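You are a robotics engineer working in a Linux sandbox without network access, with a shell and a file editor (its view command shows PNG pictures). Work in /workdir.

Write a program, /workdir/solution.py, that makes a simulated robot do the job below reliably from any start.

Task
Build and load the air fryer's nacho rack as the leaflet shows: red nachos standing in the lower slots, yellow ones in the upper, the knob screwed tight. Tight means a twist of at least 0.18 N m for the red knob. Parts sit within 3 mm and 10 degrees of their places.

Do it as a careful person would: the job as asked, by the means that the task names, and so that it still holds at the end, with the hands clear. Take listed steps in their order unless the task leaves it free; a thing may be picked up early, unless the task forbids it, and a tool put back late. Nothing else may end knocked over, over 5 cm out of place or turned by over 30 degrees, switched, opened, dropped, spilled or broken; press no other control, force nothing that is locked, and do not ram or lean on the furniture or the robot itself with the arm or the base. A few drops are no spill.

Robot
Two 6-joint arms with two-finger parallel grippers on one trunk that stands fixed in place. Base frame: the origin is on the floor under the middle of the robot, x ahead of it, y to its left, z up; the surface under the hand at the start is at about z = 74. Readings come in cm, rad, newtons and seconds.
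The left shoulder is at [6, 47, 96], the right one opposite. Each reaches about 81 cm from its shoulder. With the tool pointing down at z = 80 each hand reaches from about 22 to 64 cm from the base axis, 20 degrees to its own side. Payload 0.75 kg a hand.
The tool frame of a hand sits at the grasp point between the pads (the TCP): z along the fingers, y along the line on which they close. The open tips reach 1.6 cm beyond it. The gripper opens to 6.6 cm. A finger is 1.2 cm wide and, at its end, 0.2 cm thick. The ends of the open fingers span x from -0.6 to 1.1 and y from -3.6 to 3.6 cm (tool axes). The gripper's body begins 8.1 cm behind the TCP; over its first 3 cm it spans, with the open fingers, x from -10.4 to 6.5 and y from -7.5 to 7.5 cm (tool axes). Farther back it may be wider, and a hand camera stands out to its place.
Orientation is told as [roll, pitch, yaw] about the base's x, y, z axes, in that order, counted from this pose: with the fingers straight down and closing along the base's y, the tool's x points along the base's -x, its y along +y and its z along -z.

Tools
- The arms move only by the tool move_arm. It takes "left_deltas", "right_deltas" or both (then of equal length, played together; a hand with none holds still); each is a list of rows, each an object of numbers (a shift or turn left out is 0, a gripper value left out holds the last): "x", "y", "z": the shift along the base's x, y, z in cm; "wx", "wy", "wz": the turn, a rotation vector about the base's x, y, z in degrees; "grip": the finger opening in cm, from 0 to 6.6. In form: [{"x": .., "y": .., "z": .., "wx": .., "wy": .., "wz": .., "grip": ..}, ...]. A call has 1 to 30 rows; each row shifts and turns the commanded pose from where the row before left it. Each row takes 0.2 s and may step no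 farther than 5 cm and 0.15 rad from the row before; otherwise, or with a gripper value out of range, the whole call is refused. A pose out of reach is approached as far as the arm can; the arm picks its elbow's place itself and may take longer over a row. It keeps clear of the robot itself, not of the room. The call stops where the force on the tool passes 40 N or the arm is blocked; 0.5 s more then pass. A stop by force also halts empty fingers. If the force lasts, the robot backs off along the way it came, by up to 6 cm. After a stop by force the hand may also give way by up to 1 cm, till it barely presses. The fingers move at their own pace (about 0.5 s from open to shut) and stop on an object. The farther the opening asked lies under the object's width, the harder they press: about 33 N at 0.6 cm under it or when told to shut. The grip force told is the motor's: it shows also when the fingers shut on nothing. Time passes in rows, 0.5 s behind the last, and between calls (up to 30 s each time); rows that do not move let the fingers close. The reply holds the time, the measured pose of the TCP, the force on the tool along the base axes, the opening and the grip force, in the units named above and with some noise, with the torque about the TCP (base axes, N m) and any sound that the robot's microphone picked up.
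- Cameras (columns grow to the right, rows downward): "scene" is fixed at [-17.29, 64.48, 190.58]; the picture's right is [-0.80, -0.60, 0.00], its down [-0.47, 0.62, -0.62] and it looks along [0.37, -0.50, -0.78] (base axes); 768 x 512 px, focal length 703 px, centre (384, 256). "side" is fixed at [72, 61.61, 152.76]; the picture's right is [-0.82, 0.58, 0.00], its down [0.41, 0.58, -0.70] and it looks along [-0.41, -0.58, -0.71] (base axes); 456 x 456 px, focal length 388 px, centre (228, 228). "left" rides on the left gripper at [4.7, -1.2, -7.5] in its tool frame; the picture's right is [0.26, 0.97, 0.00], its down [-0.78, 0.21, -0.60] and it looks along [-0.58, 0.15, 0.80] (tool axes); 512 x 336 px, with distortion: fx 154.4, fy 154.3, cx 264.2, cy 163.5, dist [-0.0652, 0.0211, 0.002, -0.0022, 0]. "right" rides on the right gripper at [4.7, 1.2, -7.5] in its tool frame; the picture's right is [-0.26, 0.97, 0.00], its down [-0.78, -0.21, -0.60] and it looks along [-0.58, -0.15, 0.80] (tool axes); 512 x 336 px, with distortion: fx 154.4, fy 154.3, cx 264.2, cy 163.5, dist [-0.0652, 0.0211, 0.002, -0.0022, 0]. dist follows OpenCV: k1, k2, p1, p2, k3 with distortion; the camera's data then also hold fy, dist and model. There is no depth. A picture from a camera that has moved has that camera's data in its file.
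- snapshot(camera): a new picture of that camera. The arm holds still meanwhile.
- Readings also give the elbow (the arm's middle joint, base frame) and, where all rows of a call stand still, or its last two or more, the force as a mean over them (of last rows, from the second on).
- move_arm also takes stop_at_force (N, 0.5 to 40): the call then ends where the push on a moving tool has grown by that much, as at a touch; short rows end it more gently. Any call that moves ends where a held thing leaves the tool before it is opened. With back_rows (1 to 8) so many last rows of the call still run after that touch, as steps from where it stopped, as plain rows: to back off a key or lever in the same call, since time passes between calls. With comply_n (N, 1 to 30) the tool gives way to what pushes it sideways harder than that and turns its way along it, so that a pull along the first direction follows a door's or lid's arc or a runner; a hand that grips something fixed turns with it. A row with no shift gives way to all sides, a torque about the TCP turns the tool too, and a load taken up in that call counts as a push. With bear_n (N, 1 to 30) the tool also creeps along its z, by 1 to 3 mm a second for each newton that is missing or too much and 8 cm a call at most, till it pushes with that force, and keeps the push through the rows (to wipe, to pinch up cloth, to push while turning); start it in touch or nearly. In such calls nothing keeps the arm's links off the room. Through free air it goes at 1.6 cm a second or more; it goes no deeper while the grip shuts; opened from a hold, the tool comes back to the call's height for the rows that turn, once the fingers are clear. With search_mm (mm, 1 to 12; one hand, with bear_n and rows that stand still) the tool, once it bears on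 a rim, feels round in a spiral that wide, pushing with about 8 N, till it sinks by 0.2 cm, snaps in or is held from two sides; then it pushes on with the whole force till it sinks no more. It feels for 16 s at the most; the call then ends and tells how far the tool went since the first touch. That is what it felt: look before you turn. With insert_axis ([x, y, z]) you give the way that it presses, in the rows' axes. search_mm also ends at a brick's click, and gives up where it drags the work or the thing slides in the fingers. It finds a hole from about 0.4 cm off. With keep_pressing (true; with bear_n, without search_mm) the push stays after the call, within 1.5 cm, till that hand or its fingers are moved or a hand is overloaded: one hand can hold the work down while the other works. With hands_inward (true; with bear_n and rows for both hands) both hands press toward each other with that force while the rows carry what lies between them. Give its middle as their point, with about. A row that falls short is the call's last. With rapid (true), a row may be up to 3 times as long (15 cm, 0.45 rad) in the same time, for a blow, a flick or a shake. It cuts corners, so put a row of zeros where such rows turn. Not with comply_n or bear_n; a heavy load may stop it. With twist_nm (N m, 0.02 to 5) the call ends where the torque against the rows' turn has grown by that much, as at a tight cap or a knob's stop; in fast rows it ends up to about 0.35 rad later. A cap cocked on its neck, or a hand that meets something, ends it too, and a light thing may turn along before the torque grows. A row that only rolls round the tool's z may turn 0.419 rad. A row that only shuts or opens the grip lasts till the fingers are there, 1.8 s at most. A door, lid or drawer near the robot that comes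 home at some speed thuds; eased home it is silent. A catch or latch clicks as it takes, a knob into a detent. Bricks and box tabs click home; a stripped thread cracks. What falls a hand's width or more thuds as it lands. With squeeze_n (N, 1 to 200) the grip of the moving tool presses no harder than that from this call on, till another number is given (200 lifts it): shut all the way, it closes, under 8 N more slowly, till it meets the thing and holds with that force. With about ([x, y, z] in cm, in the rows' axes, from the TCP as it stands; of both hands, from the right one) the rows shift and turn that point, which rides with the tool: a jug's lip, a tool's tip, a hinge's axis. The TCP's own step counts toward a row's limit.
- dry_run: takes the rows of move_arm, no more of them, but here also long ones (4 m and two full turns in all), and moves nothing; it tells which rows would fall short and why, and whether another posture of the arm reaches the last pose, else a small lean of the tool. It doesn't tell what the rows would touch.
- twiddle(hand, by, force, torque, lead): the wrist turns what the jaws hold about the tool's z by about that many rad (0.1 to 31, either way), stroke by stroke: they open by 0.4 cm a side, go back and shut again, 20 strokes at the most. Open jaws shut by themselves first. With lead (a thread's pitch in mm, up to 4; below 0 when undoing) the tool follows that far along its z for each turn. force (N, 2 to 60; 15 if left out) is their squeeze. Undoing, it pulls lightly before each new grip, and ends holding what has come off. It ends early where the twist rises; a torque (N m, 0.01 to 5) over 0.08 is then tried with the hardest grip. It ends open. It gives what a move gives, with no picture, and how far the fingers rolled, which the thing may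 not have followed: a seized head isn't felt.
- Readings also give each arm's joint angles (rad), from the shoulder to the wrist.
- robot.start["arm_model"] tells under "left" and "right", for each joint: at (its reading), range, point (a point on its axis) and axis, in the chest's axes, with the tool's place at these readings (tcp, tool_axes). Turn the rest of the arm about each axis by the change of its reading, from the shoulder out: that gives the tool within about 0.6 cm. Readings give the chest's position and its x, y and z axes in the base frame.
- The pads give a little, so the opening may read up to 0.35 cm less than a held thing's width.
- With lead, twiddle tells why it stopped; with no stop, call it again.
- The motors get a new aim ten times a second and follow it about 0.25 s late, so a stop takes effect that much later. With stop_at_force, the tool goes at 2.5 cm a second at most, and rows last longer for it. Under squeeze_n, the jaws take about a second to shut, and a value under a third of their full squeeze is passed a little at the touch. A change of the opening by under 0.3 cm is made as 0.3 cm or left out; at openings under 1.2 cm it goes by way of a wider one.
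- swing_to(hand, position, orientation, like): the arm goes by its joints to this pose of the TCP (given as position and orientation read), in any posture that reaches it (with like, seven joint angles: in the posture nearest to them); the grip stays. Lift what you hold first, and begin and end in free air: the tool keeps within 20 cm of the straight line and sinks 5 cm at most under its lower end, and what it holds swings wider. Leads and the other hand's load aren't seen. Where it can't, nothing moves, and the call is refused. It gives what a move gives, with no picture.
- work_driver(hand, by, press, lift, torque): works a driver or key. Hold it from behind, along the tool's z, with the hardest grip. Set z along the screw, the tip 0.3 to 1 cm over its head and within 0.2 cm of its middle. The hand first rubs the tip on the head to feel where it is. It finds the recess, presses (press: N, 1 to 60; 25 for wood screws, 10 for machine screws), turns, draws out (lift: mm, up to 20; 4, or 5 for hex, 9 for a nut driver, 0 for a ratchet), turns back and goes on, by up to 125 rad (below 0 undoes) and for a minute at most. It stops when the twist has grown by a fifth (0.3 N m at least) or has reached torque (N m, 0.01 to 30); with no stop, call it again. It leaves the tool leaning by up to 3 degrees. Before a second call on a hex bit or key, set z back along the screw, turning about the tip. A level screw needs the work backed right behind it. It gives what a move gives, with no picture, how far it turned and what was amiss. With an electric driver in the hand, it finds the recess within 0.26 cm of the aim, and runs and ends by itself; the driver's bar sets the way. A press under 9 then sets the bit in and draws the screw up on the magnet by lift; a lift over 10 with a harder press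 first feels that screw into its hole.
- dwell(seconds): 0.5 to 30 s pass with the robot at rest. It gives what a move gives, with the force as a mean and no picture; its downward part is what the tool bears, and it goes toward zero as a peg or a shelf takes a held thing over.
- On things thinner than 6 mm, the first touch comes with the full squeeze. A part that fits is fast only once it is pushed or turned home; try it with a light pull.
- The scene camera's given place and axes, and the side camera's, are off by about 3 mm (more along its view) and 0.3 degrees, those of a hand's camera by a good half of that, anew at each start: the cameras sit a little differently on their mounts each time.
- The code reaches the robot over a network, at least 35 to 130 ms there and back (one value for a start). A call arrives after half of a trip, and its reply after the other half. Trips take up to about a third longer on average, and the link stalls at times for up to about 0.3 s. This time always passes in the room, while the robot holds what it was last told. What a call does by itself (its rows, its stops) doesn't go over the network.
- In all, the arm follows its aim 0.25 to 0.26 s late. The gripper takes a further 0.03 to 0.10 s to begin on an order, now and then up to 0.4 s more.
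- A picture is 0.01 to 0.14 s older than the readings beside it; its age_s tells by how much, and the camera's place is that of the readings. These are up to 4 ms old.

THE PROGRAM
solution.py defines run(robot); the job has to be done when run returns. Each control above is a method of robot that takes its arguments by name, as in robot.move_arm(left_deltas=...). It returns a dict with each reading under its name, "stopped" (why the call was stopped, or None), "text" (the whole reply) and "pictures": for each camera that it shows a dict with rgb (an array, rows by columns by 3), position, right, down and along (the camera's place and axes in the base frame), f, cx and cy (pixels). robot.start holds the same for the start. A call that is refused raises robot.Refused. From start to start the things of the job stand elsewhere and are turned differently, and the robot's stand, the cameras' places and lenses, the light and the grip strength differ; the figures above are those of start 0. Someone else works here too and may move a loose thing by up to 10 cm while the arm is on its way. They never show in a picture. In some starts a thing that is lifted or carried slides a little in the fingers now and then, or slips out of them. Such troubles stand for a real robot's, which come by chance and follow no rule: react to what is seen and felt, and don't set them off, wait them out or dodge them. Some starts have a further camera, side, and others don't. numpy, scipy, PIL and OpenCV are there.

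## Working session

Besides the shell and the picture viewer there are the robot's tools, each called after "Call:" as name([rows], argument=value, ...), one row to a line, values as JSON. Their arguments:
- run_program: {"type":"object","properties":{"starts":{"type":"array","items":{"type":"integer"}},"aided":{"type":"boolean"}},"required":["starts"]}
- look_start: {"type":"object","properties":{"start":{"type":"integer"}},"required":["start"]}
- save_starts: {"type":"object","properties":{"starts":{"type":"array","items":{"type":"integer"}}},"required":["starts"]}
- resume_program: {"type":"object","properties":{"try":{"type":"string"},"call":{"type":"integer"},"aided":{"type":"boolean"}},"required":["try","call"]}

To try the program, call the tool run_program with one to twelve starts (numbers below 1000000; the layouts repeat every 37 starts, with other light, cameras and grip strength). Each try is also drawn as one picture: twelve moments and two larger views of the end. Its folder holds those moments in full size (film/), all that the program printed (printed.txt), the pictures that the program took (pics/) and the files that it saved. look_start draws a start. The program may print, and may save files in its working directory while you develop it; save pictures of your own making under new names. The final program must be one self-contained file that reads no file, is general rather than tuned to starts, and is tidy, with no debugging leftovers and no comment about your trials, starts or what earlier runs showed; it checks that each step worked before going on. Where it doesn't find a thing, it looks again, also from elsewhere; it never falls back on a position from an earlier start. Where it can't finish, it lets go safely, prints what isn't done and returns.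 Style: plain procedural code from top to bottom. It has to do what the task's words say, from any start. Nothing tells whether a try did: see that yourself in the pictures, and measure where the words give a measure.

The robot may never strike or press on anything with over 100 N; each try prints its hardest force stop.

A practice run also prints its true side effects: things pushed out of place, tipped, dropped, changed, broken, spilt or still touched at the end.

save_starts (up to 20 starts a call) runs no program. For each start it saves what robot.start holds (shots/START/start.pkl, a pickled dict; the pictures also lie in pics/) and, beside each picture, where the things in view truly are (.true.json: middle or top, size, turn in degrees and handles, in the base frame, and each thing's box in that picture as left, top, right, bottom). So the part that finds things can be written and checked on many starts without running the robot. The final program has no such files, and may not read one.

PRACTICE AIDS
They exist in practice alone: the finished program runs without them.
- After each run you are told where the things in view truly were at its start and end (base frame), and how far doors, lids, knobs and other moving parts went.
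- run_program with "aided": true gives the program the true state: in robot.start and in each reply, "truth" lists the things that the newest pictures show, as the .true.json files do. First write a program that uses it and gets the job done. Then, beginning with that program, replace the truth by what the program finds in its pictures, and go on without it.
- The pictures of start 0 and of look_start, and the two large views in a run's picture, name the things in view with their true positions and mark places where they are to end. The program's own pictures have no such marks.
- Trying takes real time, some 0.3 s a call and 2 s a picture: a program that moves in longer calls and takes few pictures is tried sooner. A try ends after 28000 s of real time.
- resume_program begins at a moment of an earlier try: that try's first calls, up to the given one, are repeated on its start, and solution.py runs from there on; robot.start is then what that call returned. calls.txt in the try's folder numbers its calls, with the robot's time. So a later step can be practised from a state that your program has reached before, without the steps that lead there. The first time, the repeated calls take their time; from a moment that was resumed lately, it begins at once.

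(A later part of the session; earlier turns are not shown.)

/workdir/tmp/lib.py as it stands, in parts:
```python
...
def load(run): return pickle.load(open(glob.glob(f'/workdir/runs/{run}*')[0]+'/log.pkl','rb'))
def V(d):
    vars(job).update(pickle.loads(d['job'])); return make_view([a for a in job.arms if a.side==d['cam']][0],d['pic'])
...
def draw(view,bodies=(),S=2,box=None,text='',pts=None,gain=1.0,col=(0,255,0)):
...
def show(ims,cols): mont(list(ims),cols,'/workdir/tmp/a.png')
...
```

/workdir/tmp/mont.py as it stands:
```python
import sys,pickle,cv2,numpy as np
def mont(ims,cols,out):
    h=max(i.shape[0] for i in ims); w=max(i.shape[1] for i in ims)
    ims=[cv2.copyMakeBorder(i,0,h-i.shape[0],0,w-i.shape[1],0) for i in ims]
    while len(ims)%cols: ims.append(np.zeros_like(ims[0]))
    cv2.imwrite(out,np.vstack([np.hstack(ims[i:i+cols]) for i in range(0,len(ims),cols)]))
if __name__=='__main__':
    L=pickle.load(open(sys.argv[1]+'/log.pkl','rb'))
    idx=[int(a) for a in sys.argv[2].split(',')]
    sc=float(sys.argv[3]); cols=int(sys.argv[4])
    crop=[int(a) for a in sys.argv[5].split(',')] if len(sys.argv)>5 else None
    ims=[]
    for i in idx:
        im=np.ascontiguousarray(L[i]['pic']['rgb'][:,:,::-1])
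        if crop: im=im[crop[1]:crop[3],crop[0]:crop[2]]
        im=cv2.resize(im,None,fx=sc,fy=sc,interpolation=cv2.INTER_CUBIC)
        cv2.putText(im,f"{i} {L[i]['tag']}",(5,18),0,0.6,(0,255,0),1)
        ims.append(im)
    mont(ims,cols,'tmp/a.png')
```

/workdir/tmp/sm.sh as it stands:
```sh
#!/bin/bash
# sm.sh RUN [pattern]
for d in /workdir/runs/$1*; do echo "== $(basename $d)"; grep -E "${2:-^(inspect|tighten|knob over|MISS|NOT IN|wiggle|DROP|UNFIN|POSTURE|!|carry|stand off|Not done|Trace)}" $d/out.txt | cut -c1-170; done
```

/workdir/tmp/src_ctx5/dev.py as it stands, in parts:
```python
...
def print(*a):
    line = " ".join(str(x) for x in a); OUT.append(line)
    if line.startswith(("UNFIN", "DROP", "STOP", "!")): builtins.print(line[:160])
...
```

```bash
cd /workdir; tmp/sm.sh 036 '^(inspect|tighten|knob over|MISS|NOT IN|DROP|UNFIN|POSTURE|!|Not done|Trace|STOP)' | cut -c1-150
```

```text
== 036_start0
NOT IN 194 0.9837441477907447
NOT IN 206 0.937933175387883
NOT IN 215 0.9297528328307294
STOPPED 226 stopped in row 1 (left hand): the force on the tool passed its limit at 41 N (the readings are from after the stop); the commanded pose is
NOT IN 226 0.8869849840067587
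STOPPED 235 stopped in row 1 (left hand): the force on the tool passed its limit at 41 N (the readings are from after the stop); the commanded pose is
NOT IN 235 0.8934679533347349
STOPPED 245 stopped in row 1 (left hand): the force on the tool passed its limit at 40 N (the readings are from after the stop); the commanded pose is
NOT IN 245 0.8896841741446053
UNFINISHED a nacho went into no slot 246
Not done: red nachos, upper rack, knob, yellow nachos, stands back in place; a nacho went into no slot.
STOPPED 249 stopped in row 1 (left hand): the force on the tool passed its limit at 40 N (the readings are from after the stop); the commanded pose is
== 036_start10
STOPPED 108 stopped in row 10 (left hand): the held thing left the tool; the commanded pose is now the measured one 1.2140432529837495
DROPPED 108 1.07 [40.51  1.76 82.67]
NOT IN 366 0.6313124279327269
NOT IN 422 1.1724704720620451
inspect 491 3 [0.26 0.18 0.02 0.15 0.07 0.07 0.34 0.19] [-0.28, -0.18, -0.02, -0.17, -0.02, 0.05, -0.38, -0.14]
inspect 548 3 [0.03 0.   0.04 0.16 0.04  inf 0.17 0.16] [-0.04, -0.25, -0.08, -0.2, 0.05, 0.07, -0.04, -0.15]
inspect 580 3 [0.02 0.   0.03 0.15 0.02 0.02 0.12 0.17] [0.01, -0.2, 0.01, -0.2, -0.08, -0.07, -0.11, -0.11]
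! MISSING ['red', None, 'red', 'red', 'red', 'red', 'red', 'red']
STOPPED 801 stopped in row 30 (right hand): the torque grew by the amount asked; the commanded pose is now the measured one 0.7565129429206376
tighten [0.07 0.26 0.28 0.32] friction 0.05
knob over seat 0.015260041652743084
inspect 998 3 [0.26 0.31 0.19 0.15  inf 0.15 0.02 0.14] [None, None, -0.2, -0.22, 0.16, 0.19, None, None]
inspect 1076 3 [0.34 0.11 0.14 0.15 0.   0.16 0.02 0.12] [None, None, -0.2, -0.12, 0.28, 0.19, None, None]
inspect 1108 3 [0.33 0.08 0.18 0.14 0.   0.16 0.02 0.14] [None, None, -0.2, -0.12, 0.28, 0.19, None, None]
NOT IN 1128 1.3269248672133926
inspect 1152 3 [0.3  0.06 0.16 0.16 0.   0.16 0.05 0.13] [None, None, -0.17, -0.1, 0.36, 0.19, None, None]
inspect 1187 3 [0.28 0.07 0.22 0.16 0.   0.16 0.01 0.13] [None, None, -0.17, -0.1, 0.28, 0.19, None, None]
! NOT IN PLACE yellow
== 036_start11
STOPPED 60 stopped in row 9 (right hand): the held thing left the tool; the commanded pose is now the measured one 1.1889073885193993
DROPPED 60 1.07 [38.5  -2.98 82.92]
NOT IN 365 1.1772041839339238
inspect 386 3 [0.18 0.17 0.2  0.1  0.11 0.12 0.05 0.1 ] [-0.17, 0.21, 0.25, 0.09, 0.03, -0.18, -0.03, 0.02]
inspect 419 3 [0.18 0.18 0.03 0.06 0.1  0.14 0.05 0.1 ] [-0.14, 0.17, -0.06, 0.17, 0.14, -0.12, 0.0, -0.04]
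STOPPED 664 stopped in row 16 (right hand): the torque grew by the amount asked; the commanded pose is now the measured one 0.9965656605429911
tighten [-0.13  0.15  0.27  0.36  0.39] friction 0.07
knob over seat 0.13425011194647674
inspect 856 3 [0.14 0.03 0.04 0.04 0.06 0.15 0.16 0.1 ] [None, None, 0.01, 0.1, 0.01, 0.21, None, None]
== 036_start12
STOPPED 101 stopped in row 6 (right hand): the held thing left the tool; the commanded pose is now the measured one 1.0023185540735482
DROPPED 101 1.1 [47.17 -7.73 83.25]
STOPPED 116 stopped in row 10 (right hand): the held thing left the tool; the commanded pose is now the measured one 1.2036052993601367
DROPPED 116 1.1 [40.05 -6.19 83.11]
STOPPED 134 stopped in row 8 (right hand): the held thing left the tool; the commanded pose is now the measured one 1.142761217521625
DROPPED 134 1.1 [43.47 -7.06 83.05]
inspect 464 3 [0.3  0.13 0.14 0.12 0.2  0.07 0.02 0.28] [-0.28, 0.1, -0.13, 0.11, 0.22, 0.1, 0.0, -0.3]
inspect 540 3 [0.13 0.16 0.11 0.07 0.02 0.03 0.03 0.04] [-0.14, 0.1, -0.13, 0.1, 0.08, 0.1, 0.08, 0.0]
STOPPED 777 stopped in row 13 (right hand): the torque grew by the amount asked; the commanded pose is now the measured one 0.9772034064893408
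tighten [0.1  0.12 0.17 0.26 0.25 0.35] friction 0.08
knob over seat 0.04065861333851295
inspect 979 3 [0.05 0.34 0.26 0.06 0.12 0.06 0.22 0.16] [0.08, None, None, 0.1, -0.07, 0.0, None, None]
inspect 1051 3 [0.03 0.14 0.25 0.07 0.1  0.08 0.17 0.14] [0.0, None, None, 0.0, -0.14, 0.0, None, None]
inspect 1083 3 [0.02 0.13 0.18 0.07 0.14 0.04 0.15 0.14] [0.0, None, None, 0.0, -0.14, 0.0, None, None]
== 036_start16
STOPPED 113 stopped in row 11 (left hand): the held thing left the tool; the commanded pose is now the measured one 1.3828548105713885
DROPPED 113 0.96 [48.66  8.01 83.15]
inspect 443 3 [0.   0.   0.   0.   0.   0.   0.05 0.05] [None, None, None, None, None, None, 0.03, 0.12]
inspect 573 3 [0.   0.   0.   0.   0.   0.   0.05 0.06] [None, None, None, None, None, None, 0.03, 0.12]
inspect 703 3 [0.   0.   0.   0.   0.   0.   0.06 0.06] [None, None, None, None, None, None, 0.03, 0.12]
inspect 833 3 [0.   0.   0.   0.   0.   0.   0.04 0.07] [None, None, None, None, None, None, 0.03, 0.12]
inspect 963 3 [0.   0.   0.   0.   0.   0.   0.04 0.06] [None, None, None, None, None, None, 0.03, 0.12]
! NOT IN PLACE red
STOPPED 1217 stopped in row 15 (left hand): the torque grew by the amount asked; the commanded pose is now the measured one 0.7534625156574418
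tighten [0.06 0.32 0.27 0.33] friction 0.06
knob over seat -0.02589723926909393
inspect 1449 3 [0.04 0.12 0.14 0.14 0.1  0.   0.19 0.16] [-0.02, 0.13, None, None, None, None, -0.14, -0.05]
! MISSING ['yellow', 'yellow', 'yellow', 'yellow', 'yellow', None, 'yellow', 'yellow']
== 036_start2
inspect 401 3 [0.02 0.1  0.06 0.18 0.15 0.09 0.14 0.15] [-0.0, -0.06, 0.1, -0.21, -0.1, 0.07, 0.1, 0.15]
STOPPED 630 stopped in row 20 (right hand): the torque grew by the amount asked; the commanded pose is now the measured one 0.9990118500197084
tighten [-0.03  0.28  0.28  0.34] friction 0.04
knob over seat 0.07790378915426821
inspect 833 3 [0.1  0.08 0.17 0.19 0.22 0.1  0.05 0.15] [None, None, 0.16, 0.2, -0.15, None, None, -0.14]
inspect 864 3 [0.1  0.06 0.18 0.19 0.05 0.11 0.07 0.17] [None, None, 0.16, 0.2, 0.07, None, None, -0.14]
inspect 899 3 [0.11 0.07 0.13 0.08 0.1  0.11 0.07 0.13] [None, None, 0.16, 0.11, 0.07, None, None, -0.14]
== 036_start3
UNFINISHED not found: riser 77
Not done: pan, lower rack, riser, red nachos, upper rack, knob, yellow nachos, stands back in place; not found: riser.
== 036_start4
STOPPED 155 stopped in row 9 (left hand): the held thing left the tool; the commanded pose is now the measured one 1.1432693871380213
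DROPPED 155 1.05 [29.28  2.17 82.75]
inspect 432 3 [0.02 0.31 0.06 0.09 0.01 0.03 0.21 0.07] [0.04, 0.28, 0.02, -0.08, 0.13, 0.0, 0.25, 0.0]
inspect 487 3 [0.04 0.04 0.07 0.11 0.02 0.05 0.03 0.02] [0.08, -0.06, 0.08, 0.03, 0.09, 0.03, -0.0, -0.06]
STOPPED 723 stopped in row 19 (right hand): the torque grew by the amount asked; the commanded pose is now the measured one 0.7390358026803742
tighten [-0.01  0.21  0.23  0.26  0.28] friction 0.08
knob over seat 0.08035435359692222
inspect 923 3 [0.2  0.08 0.12 0.05 0.03 0.05 0.12 0.02] [-0.16, -0.1, None, None, 0.05, 0.12, None, None]
inspect 953 3 [0.1  0.05 0.12 0.08 0.04 0.04 0.09 0.04] [-0.15, -0.1, None, None, 0.05, 0.04, None, None]
== 036_start5
STOPPED 79 stopped in row 7 (left hand): the held thing left the tool; the commanded pose is now the measured one 1.1516713116463602
DROPPED 79 1.08 [40.    2.61 82.75]
STOPPED 93 stopped in row 12 (left hand): the held thing left the tool; the commanded pose is now the measured one 1.2739468773284135
DROPPED 93 1.08 [34.07  2.76 82.81]
STOPPED 165 stopped in row 9 (left hand): the held thing left the tool; the commanded pose is now the measured one 0.6186096618586534
DROPPED 165 2.62 [53.06 17.33 91.07]
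NOT IN 279 0.7072720008549425
NOT IN 292 0.819226425239151
NOT IN 302 0.6477712742284893
NOT IN 311 1.458714087628266
NOT IN 321 1.453626764652924
NOT IN 330 1.4784668088089603
UNFINISHED a nacho went into no slot 331
Not done: red nachos, upper rack, knob, yellow nachos, stands back in place; a nacho went into no slot.
== 036_start7
inspect 402 3 [0.02 0.1  0.15 0.01 0.01 0.18 0.08 0.15] [0.0, -0.1, 0.15, 0.1, 0.0, -0.2, 0.0, -0.2]
STOPPED 645 stopped in row 4 (right hand): the torque grew by the amount asked; the commanded pose is now the measured one 0.8734168001170952
tighten [-0.08  0.26  0.31  0.38] friction 0.08
knob over seat 0.04566603153160109
inspect 845 3 [0.11 0.19 0.05 0.03 0.02 0.13 0.04 0.07] [None, None, 0.01, 0.1, 0.08, 0.2, None, None]
== 036_start8
inspect 362 3 [0.36 0.07 0.08 0.04 0.18 0.03 0.04 0.08] [-0.3, -0.14, -0.1, 0.15, 0.2, 0.08, 0.0, -0.13]
inspect 397 3 [0.06 0.07 0.08 0.07 0.14 0.03 0.02 0.12] [-0.0, -0.14, -0.1, 0.15, 0.2, 0.0, 0.0, -0.13]
STOPPED 643 stopped in row 15 (right hand): the torque grew by the amount asked; the commanded pose is now the measured one 0.9242556677630644
tighten [-0.05  0.24  0.32  0.36] friction 0.07
knob over seat 0.10924533661694191
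NOT IN 674 1.1196884233354325
inspect 851 3 [0.26 0.15 0.08 0.23 0.12 0.13 0.05 0.14] [None, None, -0.1, 0.29, 0.1, None, None, -0.2]
inspect 905 3 [0.07 0.16 0.09 0.08 0.08 0.13 0.04 0.12] [None, None, -0.1, 0.15, 0.0, None, None, -0.13]
== 036_start9
NOT IN 360 1.142673500658944
inspect 426 3 [0.06 0.04 0.11 0.11 0.1  0.07 0.06 0.17] [0.03, 0.12, 0.09, -0.08, -0.05, 0.12, 0.1, -0.18]
MISSED 636 2.65 2.99 [-0.  -1.8 -0.2  0.3  0.2 -0.3]
STOPPED 674 stopped in row 19 (left hand): the torque grew by the amount asked; the commanded pose is now the measured one 0.864411744051467
tighten [0.05 0.21 0.22 0.26 0.3  0.32] friction 0.05
knob over seat -0.027737569723379707
inspect 884 3 [0.2  0.07 0.09 0.26 0.   0.13 0.1  0.2 ] [-0.16, 0.08, 0.0, None, None, None, None, -0.15]
inspect 956 3 [0.09 0.07 0.08 0.11 0.   0.11 0.13 0.21] [0.0, 0.08, 0.0, None, None, None, None, -0.04]
inspect 987 3 [0.06 0.07 0.14 0.19 0.   0.11 0.13 0.02] [0.0, 0.08, 0.0, None, None, None, None, 0.08]
! MISSING ['yellow', 'yellow', 'yellow', 'yellow', None, 'yellow', 'yellow', 'yellow']
```

```bash
cd /workdir && awk '/^nacho/{f=1} f' runs/036_start0/out.txt | head -64 | cut -c1-150
```

```text
nacho 175 left red stand 0 -> 1 lean 0 cost 2.7
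  refit stand [38.4  36.59 73.81  0.03 -0.    2.48] 0.81 139
  nacho [ 0.07 -0.01 -0.   -0.13  0.13 -0.18] 0.72 33
  lower 181 0.2 [ 0.8 -0.8  9.4  0.1 -0.3  0. ] [ 3.1 -0.1  6.1] 1.82
  lower 182 0.6 [-0.7 -0.   4.  -0.2  0.1 -0. ] [ 1.1 -1.4  6.4] 1.82
  lower 183 0.4 [-0.1  0.1 -0.6 -0.  -0.2  0.1] [ 3.2 -0.4  6. ] 1.82
  took 0.13 [-0.2  0.3 -1.   0.1 -0.2 -0. ]
  nacho [-0.08 -0.01  0.11 -0.03 -3.81 -0.12] 0.58 15
  refit rack [33.83 -1.18 75.21  0.84 -0.06 60.21] 1.0 63
  lower 188 0.2 [-0.3  0.7  6.   0.2 -0.1  0.7] [-7.  13.   2.6] 0.13
  lower 189 0.5 [ 0.2 -2.7  2.9 -0.7 -0.2 -0.4] [-0.6  0.6  4.6] 0.13
  lower 190 0.2 [-0.3  2.3 -1.5  0.6  0.2 -0.1] [-4.2  5.1  2.1] 0.13
  lower 191 -0.15 [ 0.5 -0.9 -1.6 -0.1 -0.   0.2] [-2.2  3.6  3.9] 0.13
  lower 192 0.55 [ 0.5 -1.  10.2 -0.2 -0.  -0.2] [ 2.6 -3.5 10.2] 0.13
  lower 193 0.55 [ 0.5 -1.2 10.  -0.2 -0.3 -0.2] [-0.6  3.2 14.7] 0.13
  lower 194 0.55 [ 1.  -1.3  9.8 -0.5 -0.1  0.2] [ 1.5 -2.4 19.7] 0.13
  set [ 1.  -1.3  9.8 -0.5 -0.1  0.2]
NOT IN 194 0.9837441477907447
  nacho [ 0.01 -0.    0.01 -0.04 -1.57 -0.04] 0.42 11
  refit rack [33.81 -1.09 75.26  0.42 -0.09 60.2 ] 0.96 91
  lower 198 0.2 [ 0.8  0.3 13.7 -0.   0.2  0.2] [-9.7 14.2  1.3] 0.13
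  lower 199 0.5 [ 1.9  0.1  9.   0.2 -0.2  0.2] [ 1.7 -1.6  4.2] 0.13
  lower 200 0.2 [-0.9  0.1  5.8  0.   0.1  0.3] [ 2.2 -4.   3.8] 0.13
  lower 201 0.5 [-1.1  0.6  1.5  0.1  0.2 -0.3] [-0.5 -2.2  4. ] 0.13
  lower 202 0.15 [-0.2 -1.2 -1.1 -0.2 -0.  -0.1] [-8.  12.7  2.4] 0.13
  lower 203 -0.11 [ 0.8  0.1 -0.5  0.3 -0.1  0.3] [-4.7  4.9  3.3] 0.13
  lower 204 0.55 [-0.4 -0.2  9.8 -0.5 -0.1 -0.3] [ 1.8 -3.8  6.2] 0.13
  lower 205 0.55 [ 0.6 -1.6  9.6 -0.5 -0.3 -0.2] [-10.1  15.    7.5] 0.13
  lower 206 0.55 [ 1.1 -1.7  9.4 -0.5 -0.4 -0. ] [-7.4 10.5 11.7] 0.16
  set [ 1.1 -1.7  9.4 -0.5 -0.4 -0. ]
NOT IN 206 0.937933175387883
  nacho [ 0.16  0.   -0.1  -0.22 -0.92  0.06] 0.53 16
  refit rack [33.78 -1.04 75.27  0.32 -0.07 60.61] 0.98 84
  lower 210 0.5 [ 0.2 -0.3  9.7 -0.1 -0.  -0.3] [ 2.4 -2.2  4.7] 0.13
  lower 211 0.5 [-1.1 -0.4  3.8 -0.2  0.4  0.1] [-2.1  4.1  2.4] 0.13
  lower 212 0.2 [-0.1  0.6  0.5  0.2  0.   0.3] [-0.1  0.9  3.7] 0.13
  lower 213 0.55 [-0.5  1.2 10.5  0.5  0.1  0.1] [-3.7  6.   2.8] 0.13
  lower 214 0.55 [ 0.9 -2.5  9.3 -0.6 -0.3 -0.1] [ 2.  -2.6 11.1] 0.13
  lower 215 0.2 [ 1.1 -2.4  9.3 -0.6 -0.3 -0.1] [ 3.4 -8.6  7. ] 0.13
  set [ 1.1 -2.4  9.3 -0.6 -0.3 -0.1]
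NOT IN 215 0.9297528328307294
  nacho [ 0.17  0.   -0.11 -0.23 -1.59  0.06] 0.57 17
  refit stand [38.28 36.66 73.81  0.04 -0.02  2.55] 0.84 158
  lower 219 0.2 [ 0.1 -1.1 16.3 -0.2 -0.1 -0.3] [1.2 0.8 4.4] 0.13
  lower 220 0.5 [ 0.   1.1 11.7  0.5 -0.1  0.1] [ 2.1 -1.5  5.9] 0.13
  lower 221 0.5 [-0.9 -0.3  6.5 -0.2  0.2 -0.1] [ 1.2 -1.6  5.6] 0.13
  lower 222 0.5 [ 0.3  0.4  1.4 -0.  -0.1 -0.1] [ 0.9 -1.2  6.9] 0.13
  lower 223 0.14 [-0.2  0.4 -0.2  0.  -0.   0.1] [ 0.2 -0.1  6.9] 0.13
  lower 224 0.55 [ 0.1 -0.5 11.  -0.1 -0.1  0.2] [ 1.9  1.3 14.8] 0.13
  lower 225 0.55 [ 0.7  0.7  8.7 -0.2 -0.4  0.4] [-3.   2.8 28.3] 0.16
STOPPED 226 stopped in row 1 (left hand): the force on the tool passed its limit at 41 N (the readings are from after the stop); the commanded pose is
  set [ 0.7  0.6  8.9  0.  -0.4  0.4]
NOT IN 226 0.8869849840067587
  nacho [-0.01  0.   -0.09 -0.17 -1.57  0.06] 0.54 15
  refit stand [38.28 36.61 73.79  0.05 -0.02  2.55] 0.83 151
  lower 230 0.5 [-0.  -0.1 10.4  0.1 -0.   0.7] [0.3 0.3 5.3] 0.13
  lower 231 0.5 [-0.5 -0.1  5.1 -0.   0.5 -0.1] [-0.4 -0.6  5.9] 0.13
  lower 232 0.5 [ 0.2 -0.1 -0.2 -0.3 -0.1  0. ] [ 2.2 -0.6  7.4] 0.13
  lower 233 0.55 [-0.1  0.4  9.4 -0.1 -0.3 -0.4] [ 1.5 -0.2  6.7] 0.13
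  lower 234 0.55 [ 1.   0.2  8.7 -0.  -0.3 -0. ] [-17.3  10.5  29.2] 0.13
STOPPED 235 stopped in row 1 (left hand): the force on the tool passed its limit at 41 N (the readings are from after the stop); the commanded pose is
  set [ 0.9  0.   8.9  0.2 -0.3  0.3]
NOT IN 235 0.8934679533347349
  nacho [-0.03  0.   -0.07 -0.17 -0.62  0.08] 0.54 15
```

```bash
cd /workdir && cat > tmp/t2.py <<'E'
from lib import *
run=sys.argv[1]; ns=[int(x) for x in sys.argv[2].split(',')]
L=pickle.load(open(f'/workdir/runs/{run}/log.pkl','rb'))
ims=[]
for n in ns:
    d=min(L,key=lambda d:abs(d['n']-n)); v=V(d)
    ims.append(draw(v,[],S=3,box=(150,20,390,230),text=f"{d['n']} {d['tag'][:30]}"))
show(ims,int(sys.argv[3]) if len(sys.argv)>3 else 2)
E
cd tmp && python3 - <<'E'
import pickle
L=pickle.load(open('/workdir/runs/036_start0/log.pkl','rb'))
print([(d['n'],d['tag'][:12]) for d in L if d['n']>170])
E
```

```text
[(171, 'locate<read_'), (173, 'read_stand<d'), (175, 'read_stand<d'), (179, 'take_nacho<m'), (187, 'set_nacho<mo'), (197, 'set_nacho<mo'), (209, 'set_nacho<mo'), (218, 'set_nacho<mo'), (229, 'set_nacho<mo'), (238, 'set_nacho<mo')]
```

```bash
cd /workdir/tmp && python3 t2.py 036_start0 179,187,197,218 && python3 - <<'E'
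import pickle
L=pickle.load(open('/workdir/runs/036_start0/log.pkl','rb'))
for d in L:
    if d['n']>=179:
        T=d['truth']; T=T['things'] if isinstance(T,dict) else T
        print(d['n'],[(t['centre'],t['yaw'],t['size']) for t in T if 'nacho' in t['name'] and t['centre'][2]>77.6])
print(T[0])
E
```

```text
179 []
187 [([33.1, 3.9, 79.3], -74.0, [5.2, 0.3, 4.5])]
197 [([32.7, 3.4, 80.0], -76.0, [5.2, 0.3, 4.5])]
209 [([33.0, 3.6, 79.8], -75.0, [5.2, 0.3, 4.5])]
218 [([28.5, 35.4, 79.9], -88.0, [5.2, 0.3, 4.5])]
229 [([28.5, 35.6, 79.7], -88.0, [5.2, 0.3, 4.5])]
238 [([28.5, 35.6, 79.6], -88.0, [5.2, 0.3, 4.5])]
{'name': 'black drip pan', 'centre': [34.2, -1.6, 79.1], 'size': [18.0, 18.0, 10.1], 'yaw': -122.0, 'tilt': 0, 'foot_top_z': [74.0, 84.1]}
```

View /workdir/tmp/a.png

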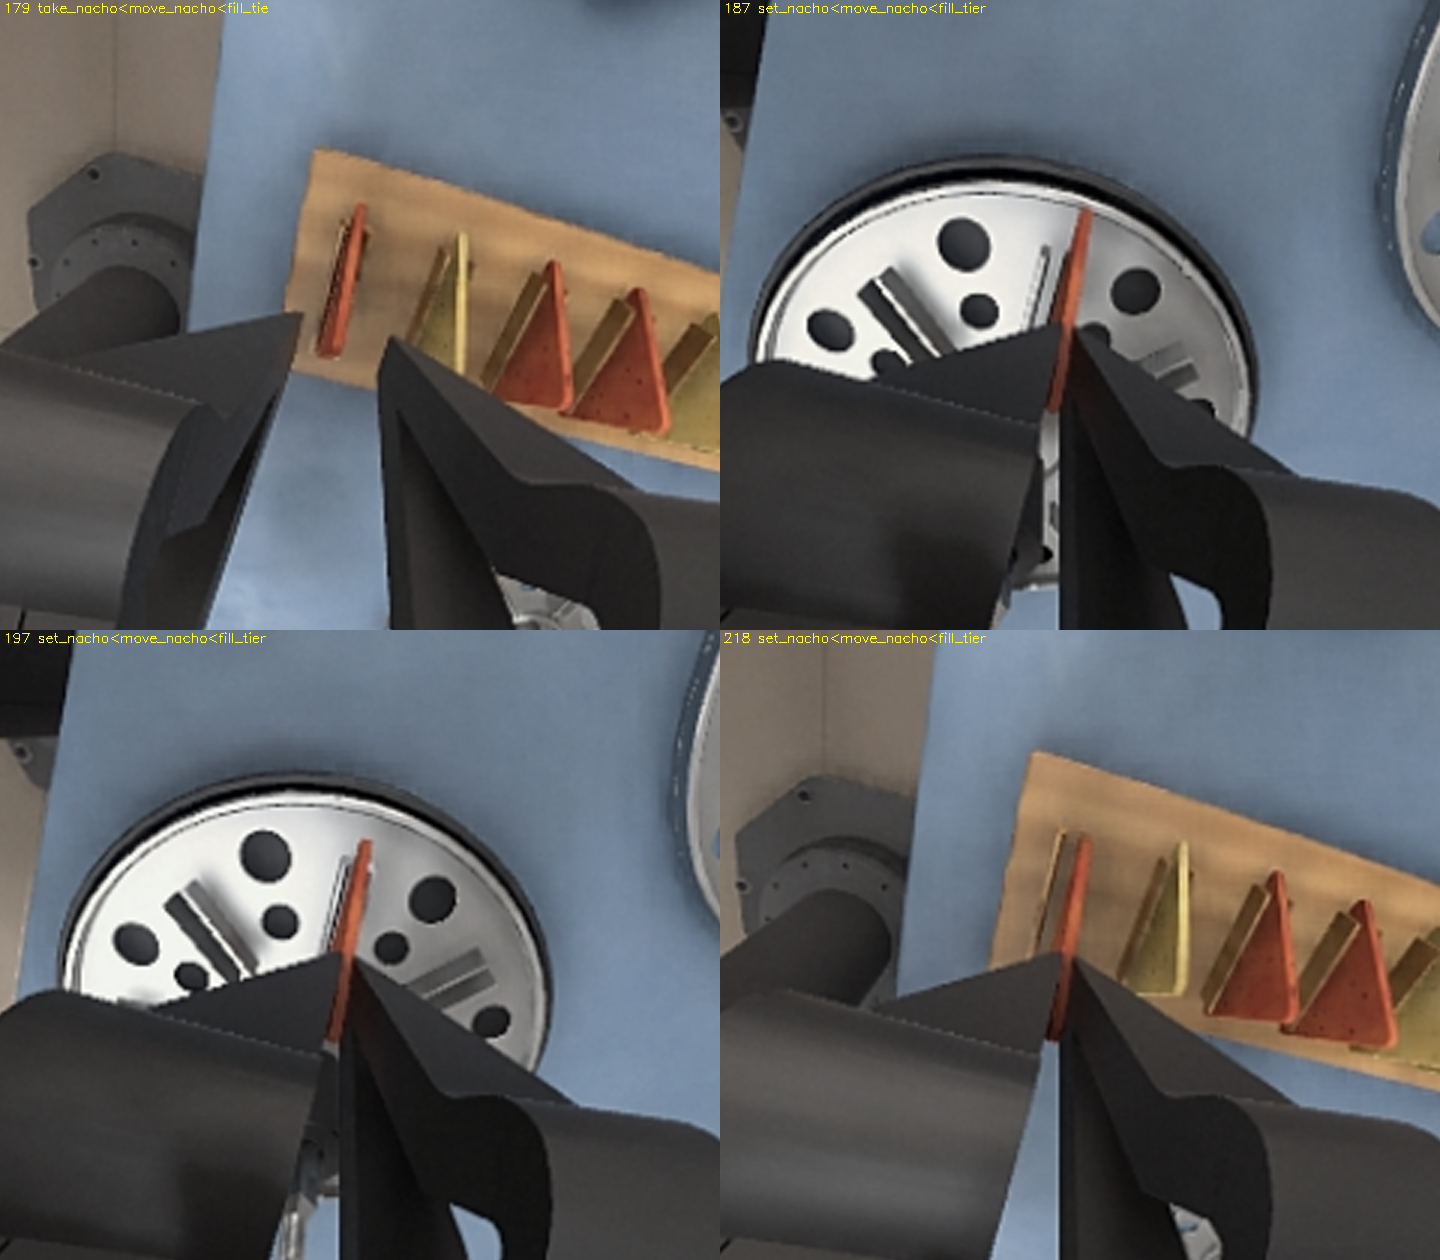

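```bash
cd /workdir && grep -nE '^nacho|NOT IN|inspect|MISS' runs/036_start9/out.txt | sed -n '1,60p' | cut -c1-110; grep -n -i -E "broke|crack|snap|thud|sound" runs/036_start9/calls.txt runs/036_start9/printed.txt | head; python3 - <<'E'
import pickle,re
for s in (9,10,16,5):
    M=pickle.load(open(f'/workdir/runs/036_start{s}/mov.pkl','rb'))
    print(s, M[0][3].keys() if s==9 else '')
    for n,name,kw,out in M:
        ls=[l for l in out['text'].split('\n') if re.search('sound|heard|microphone|crack|snap|thud|click',l)]
        if ls: print('  ',n,ls)
E
```

```text
260:nacho 225 right red stand 1 -> 6 lean 0 cost 2.9
279:nacho 246 right red stand 4 -> 7 lean 0 cost 3.8
302:nacho 271 right red stand 5 -> 5 lean 0 cost 4.8
327:nacho 298 right red stand 7 -> 0 lean 12 cost 17.5
347:nacho 320 left red stand 0 -> 4 lean 0 cost 2.8
366:nacho 343 left red stand 2 -> 3 lean 0 cost 4.1
382:NOT IN 360 1.142673500658944
397:nacho 375 left red stand 3 -> 2 lean 0 cost 5.8
416:nacho 396 left red stand 6 -> 1 lean 4 cost 8.3
463:inspect 426 3 [0.06 0.04 0.11 0.11 0.1  0.07 0.06 0.17] [0.03, 0.12, 0.09, -0.08, -0.05, 0.12, 0.1, -0.18]
583:MISSED 636 2.65 2.99 [-0.  -1.8 -0.2  0.3  0.2 -0.3]
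610:nacho 687 right yellow stand 0 -> 4 lean 0 cost 3.2
633:nacho 713 right yellow stand 2 -> 5 lean 0 cost 3.4
656:nacho 738 right yellow stand 3 -> 3 lean 4 cost 9.0
675:nacho 759 right yellow stand 6 -> 6 lean 6 cost 11.2
694:nacho 780 left yellow stand 1 -> 2 lean 0 cost 2.6
714:nacho 803 left yellow stand 4 -> 1 lean 0 cost 4.4
737:nacho 828 left yellow stand 5 -> 0 lean 0 cost 5.7
758:nacho 852 left yellow stand 7 -> 7 lean 4 cost 8.3
805:inspect 884 3 [0.2  0.07 0.09 0.26 0.   0.13 0.1  0.2 ] [-0.16, 0.08, 0.0, None, None, None, None, -0.15]
806:nacho 884 left yellow rack 0 -> 0 lean 0 cost 6.0
824:nacho 904 left yellow rack 3 -> 3 lean 0 cost 3.5
841:nacho 923 left yellow rack 7 -> 7 lean 4 cost 7.0
890:inspect 956 3 [0.09 0.07 0.08 0.11 0.   0.11 0.13 0.21] [0.0, 0.08, 0.0, None, None, None, None, -0.04]
891:nacho 956 left yellow rack 7 -> 7 lean 6 cost 9.0
938:inspect 987 3 [0.06 0.07 0.14 0.19 0.   0.11 0.13 0.02] [0.0, 0.08, 0.0, None, None, None, None, 0.08]
939:! MISSING ['yellow', 'yellow', 'yellow', 'yellow', None, 'yellow', 'yellow', 'yellow']
runs/036_start9/calls.txt:2:2 2.7 s snapshot
runs/036_start9/calls.txt:4:4 6.1 s snapshot
runs/036_start9/calls.txt:6:6 9.5 s snapshot
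runs/036_start9/calls.txt:8:8 12.1 s snapshot
runs/036_start9/calls.txt:10:10 17.2 s snapshot
runs/036_start9/calls.txt:12:12 21.1 s snapshot
runs/036_start9/calls.txt:14:14 25.0 s snapshot
runs/036_start9/calls.txt:16:16 27.7 s snapshot
runs/036_start9/calls.txt:18:18 32.9 s snapshot
runs/036_start9/calls.txt:20:20 36.4 s snapshot
9 dict_keys(['stopped', 'text', 'clock', 'left_position', 'left_orientation', 'left_contact_force', 'left_mean force', 'left_wrist_torque', 'left_opening', 'left_finger_force', 'left_joint angles', 'left_elbow', 'right_position', 'right_orientation', 'right_contact_force', 'right_mean force', 'right_wrist_torque', 'right_opening', 'right_finger_force', 'right_joint angles', 'right_elbow', "left joints allow a turn about the tool's z of", 'chest position', 'chest axes'])
10 
16 
5 
   165 ['heard: thud']
```

```bash
cd /workdir && sed -n '610,700p' runs/036_start9/out.txt | cut -c1-120
```

```text
nacho 687 right yellow stand 0 -> 4 lean 0 cost 3.2
  refit stand [ 45.59 -36.12  73.81  -0.09  -0.13  -1.44] 0.81 157
  nacho [ 0.04  0.07 -0.   -1.57  0.   -0.32] 0.26 10
  lower 693 0.2 [ 1.2  1.5 18.   0.5 -0.4 -0.3] [ 3.3  1.2 25.3] 1.76
  lower 694 0.6 [ 0.4  1.8 15.5  0.1 -0.6 -0.1] [ 0.   1.  32.7] 1.84
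  lower 695 0.6 [-8.7 -5.1 -4.  -0.9  2.4  0.1] [-1.6  0.1  5. ] 1.76
  lower 696 -0.4 [-1.3 -0.5 -4.6  0.1  0.3 -0.1] [-9.1 -3.6  3.6] 1.76
  lower 697 -0.46 [ 0.4 -0.1 -4.8 -0.2 -0.  -0.1] [-9.9 -4.8  4.9] 1.76
  took 0.14 [ 1.6  0.4 -4.7 -0.3 -0.2  0.2]
  nacho [-0.04 -0.    0.09  0.01  1.59  0.09] 0.57 16
  refit rack [37.06  3.12 80.85  0.07 -0.51 36.14] 0.95 104
  lower 702 0.2 [ 1.  -1.9  7.3 -0.6  0.1 -0. ] [4.6 7.7 4.7] 0.14
  lower 703 0.2 [-0.4 -1.   6.8 -0.6  0.1  0.1] [-1.2 -2.9  2.9] 0.14
  lower 704 0.5 [-0.5  2.3  3.6  0.4 -0.  -0.2] [2.6 5.  5.7] 0.14
  lower 705 0.2 [ 0.7 -0.7 -0.4 -0.1 -0.1 -0.2] [-3.8 -5.2  2. ] 0.14
  lower 706 -0.04 [-0.2 -0.5 -0.2  0.1  0.2  0.1] [ -8.8 -15.7  -0.4] 0.14
  lower 707 0.55 [ 0.1  0.9 12.6  0.4 -0.4  0.1] [3.6 4.9 5. ] 0.14
  lower 708 0.55 [-0.4 -0.5  5.  -0.3  0.3  0. ] [ -7.2 -12.    1.2] 0.14
  lower 709 0.5 [ 0.9 -0.   1.8  0.  -0.2  0.2] [1.1 2.2 4.6] 0.14
  lower 710 0.18 [-0.1  0.5  0.5  0.2  0.1 -0.3] [2.5 5.  3.9] 0.14
  set [-0.1  0.5  0.5  0.2  0.1 -0.3]
  refit rack [37.06  3.14 80.83  0.13 -0.4  36.23] 0.82 98
  nacho [-0.2  -0.03 -0.    0.54 -0.04  0.1 ] 0.35 14
nacho 713 right yellow stand 2 -> 5 lean 0 cost 3.4
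  refit stand [ 45.55 -36.08  73.82  -0.09  -0.15  -1.43] 0.81 161
  nacho [ 0.01 -0.01  0.    0.07 -0.18  0.67] 0.62 29
  lower 718 0.6 [-1.8 -0.2  4.  -0.1  0.6 -0.2] [-6.5 -3.5  4.1] 1.84
  lower 719 0.2 [ 0.4  0.2  1.9 -0.1 -0.  -0.1] [-2.2 -1.3  4.1] 1.84
  lower 720 0.19 [ 1.1  0.8  0.3  0.2 -0.1  0.1] [-0.7  0.4  4.7] 1.84
  lower 721 0.03 [ 0.2 -0.9 -0.1 -0.1  0.  -0. ] [1.4 0.  2.3] 1.84
  took 0.14 [-0.1 -1.  -0.2 -0.2  0.   0.1]
  nacho [-0.16 -0.   -0.02 -0.05 -0.81  0.03] 0.54 15
  refit rack [37.09  3.1  80.83  0.5  -0.25 36.17] 0.95 89
  lower 726 0.2 [-1.3 -0.6  4.2 -0.5  0.3  0.1] [ -7.5 -10.6   0. ] 0.14
  lower 727 0.2 [ 1.2 -0.3  2.8 -0.1  0.1  0.1] [2.7 5.2 3.4] 0.14
  lower 728 0.2 [-0.2  1.3  2.4 -0.1 -0.2  0.1] [-1.3 -1.5  2.4] 0.14
  lower 729 0.2 [-0.5  0.4  0.9 -0.1  0.2 -0.2] [3.7 4.4 4.7] 0.14
  lower 730 0.09 [ 0.9 -0.5  0.5 -0.1 -0.  -0.2] [1.6 1.7 3.5] 0.14
  lower 731 0.05 [ 0.5 -0.2 -2.5  0.  -0.2  0. ] [3.4 5.2 4. ] 0.14
  lower 732 0.55 [-0.5  0.4 10.9  0.3  0.1  0.1] [2.7 3.6 4.5] 0.14
  lower 733 0.55 [ 0.7 -1.3  4.5 -0.5  0.1  0.1] [-2.7 -5.1  2.9] 0.14
  lower 734 0.2 [-0.1  0.9  3.2  0.2  0.1 -0. ] [2.7 3.  4.5] 0.14
  lower 735 0.32 [ 0.5  0.3  0.5  0.1 -0.2  0.1] [ 8.1 12.2 11.4] 0.14
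  set [ 0.5  0.3  0.5  0.1 -0.2  0.1]
  refit rack [37.1   3.16 80.81  0.68 -0.34 36.2 ] 0.84 103
  nacho [ 0.06  0.01 -0.    0.86  0.06 -0.35] 0.72 29
nacho 738 right yellow stand 3 -> 3 lean 4 cost 9.0
  refit stand [ 45.38 -36.03  73.77  -0.11  -0.16  -1.4 ] 0.81 167
  nacho [ 0.02 -0.1   0.    0.26 -0.08  0.65] 0.57 27
  lower 743 0.6 [ 0.1 -0.8  6.4  0.2 -0.  -0.3] [0.9 0.9 4.4] 1.84
  lower 744 0.6 [-0.   0.  -0.1 -0.1 -0.1  0.2] [3.8 0.  4.6] 1.84
  took 0.14 [-0.2  0.  -0.6 -0.2 -0.1  0.3]
  nacho [-0.14 -0.01  0.16  0.15 -1.09  0.17] 0.48 15
  refit rack [37.02  3.13 80.8   0.16  0.26 36.26] 0.94 124
  lower 749 0.2 [-1.6  0.8  5.3 -1.5  0.7 -0. ] [ -4.  -10.4   1.9] 0.14
  lower 750 0.2 [-0.1  0.3  3.9 -1.5  0.9 -0.1] [-0.1  2.4  5.2] 0.14
  lower 751 0.39 [ 1.9  0.6  1.6 -1.3  0.4 -0.2] [0.7 1.3 4.5] 0.14
  lower 752 0.16 [ 0.4  1.  -0.7 -1.2  0.8 -0.1] [4.  6.2 4.8] 0.14
  lower 753 -0.07 [-1.2 -2.  -5.1 -2.2  0.9 -0.1] [4.8 9.  2.7] 0.14
  lower 754 -0.51 [-0.7  0.3 -6.6 -1.3  0.7 -0.1] [ 3.9 10.2  2.6] 0.14
  lower 755 0.55 [ 0.5  0.5  3.  -1.   0.4 -0. ] [ 4.6 13.2  2.8] 0.14
  lower 756 0.3 [-0.5  0.4 -2.6 -0.8  0.7 -0.2] [ 7.2 15.8  3.7] 0.14
  set [-0.5  0.4 -2.6 -0.8  0.7 -0.2]
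  refit rack [37.04  3.15 80.83 -0.22 -0.27 36.42] 0.85 129
  nacho [ 0.38  0.04 -0.   -0.5  -0.1  -0.02] 0.62 28
nacho 759 right yellow stand 6 -> 6 lean 6 cost 11.2
  refit stand [ 45.27 -36.04  73.74  -0.13  -0.15  -1.17] 0.87 127
  nacho [ 0.03 -0.04 -0.   -0.37 -0.17 -0.03] 0.67 32
  lower 764 0.6 [-0.5  0.3  5.4 -0.1  0.1 -0.1] [3.4 0.8 5.7] 1.84
  lower 765 0.54 [-0.2  0.5  0.6  0.  -0.1 -0. ] [4.6 0.5 4.1] 1.84
  took 0.14 [-0.6  0.3 -0.7  0.3  0.   0.1]
  nacho [-0.06 -0.    0.04 -0.   -0.52  0.03] 0.52 16
  refit rack [37.08  3.14 80.84  0.14 -0.24 36.32] 0.84 108
  lower 770 0.2 [ 0.8 -0.   6.  -0.4  0.  -0.1] [5.6 7.6 4.4] 0.14
  lower 771 0.5 [-0.4  1.7  5.2  0.1  0.3 -0.2] [5.3 4.7 4.5] 0.14
  lower 772 0.2 [ 0.1  0.9  1.5 -0.   0.1  0.2] [4.6 6.1 4.5] 0.14
  lower 773 0.15 [ 0.1 -0.9 -1.1 -0.4  0.   0.1] [-2.6 -2.7  1.9] 0.14
  lower 774 0.55 [-0.4  0.2 10.4  0.   0.1 -0. ] [3.8 6.  4.7] 0.14
  lower 775 0.55 [ 0.  -0.1  5.9  0.2 -0.1 -0.1] [4.8 7.3 4.1] 0.14
  lower 776 0.55 [ 0.2 -0.6  1.7  0.2 -0.1 -0.1] [3.8 6.1 3.4] 0.14
  lower 777 0.17 [ 0.5 -0.7 -1.8 -0.2  0.1  0. ] [-15.6 -19.7  -1.1] 0.14
  set [ 0.5 -0.7 -1.8 -0.2  0.1  0. ]
  refit rack [37.08  3.15 80.81  0.31 -0.16 36.27] 0.79 118
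  nacho [ 0.1  -0.06 -0.    1.47  0.19  0.19] 0.73 33
nacho 780 left yellow stand 1 -> 2 lean 0 cost 2.6
  refit stand [51.83 40.92 73.78  0.02 -0.09  5.13] 0.86 149
  nacho [ 0.02 -0.02  0.   -0.38 -0.03  0.12] 0.72 29
  lower 786 0.6 [-0.3  1.4  3.9 -0.1 -0.2  0. ] [ 3.8 -0.9  4.8] 1.76
  lower 787 0.2 [-1.9 -0.3  0.5  0.5  0.3 -0.1] [-10.7   2.6   2.7] 1.76
  lower 788 0.05 [-0.8 -0.5 -0.9 -0.2  0.3  0.3] [-10.6   1.3   4.2] 1.76
  took 0.14 [ 1.1 -0.7 -0.8 -0.3 -0.2  0.2]
```

```bash
cd /workdir/tmp && python3 - <<'E'
import pickle
L=pickle.load(open('/workdir/runs/036_start9/log.pkl','rb'))
print([(d['n'],d['tag'][:12]) for d in L if 680<d['n']<890])
E
python3 t2.py 036_start9 699,713,727,738,880,882 3; ls ../runs/036_start9/
```

```text
[(687, 'locate<screw'), (691, 'take_nacho<m'), (701, 'set_nacho<mo'), (713, 'move_nacho<f'), (716, 'take_nacho<m'), (725, 'set_nacho<mo'), (738, 'move_nacho<f'), (741, 'take_nacho<m'), (748, 'set_nacho<mo'), (759, 'move_nacho<f'), (762, 'take_nacho<m'), (769, 'set_nacho<mo'), (780, 'move_nacho<f'), (784, 'take_nacho<m'), (792, 'set_nacho<mo'), (803, 'move_nacho<f'), (806, 'take_nacho<m'), (815, 'set_nacho<mo'), (828, 'move_nacho<f'), (831, 'take_nacho<m'), (842, 'set_nacho<mo'), (852, 'move_nacho<f'), (856, 'take_nacho<m'), (864, 'set_nacho<mo'), (875, 'move_nacho<f'), (878, 'locate<inspe'), (880, 'inspect_tier'), (882, 'inspect_tier'), (884, 'inspect_tier'), (887, 'take_nacho<m')]
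calls.txt
drives.pkl
film
film.png
log.pkl
marks.pkl
mov.pkl
out.txt
pics
printed.txt
solution.py
```

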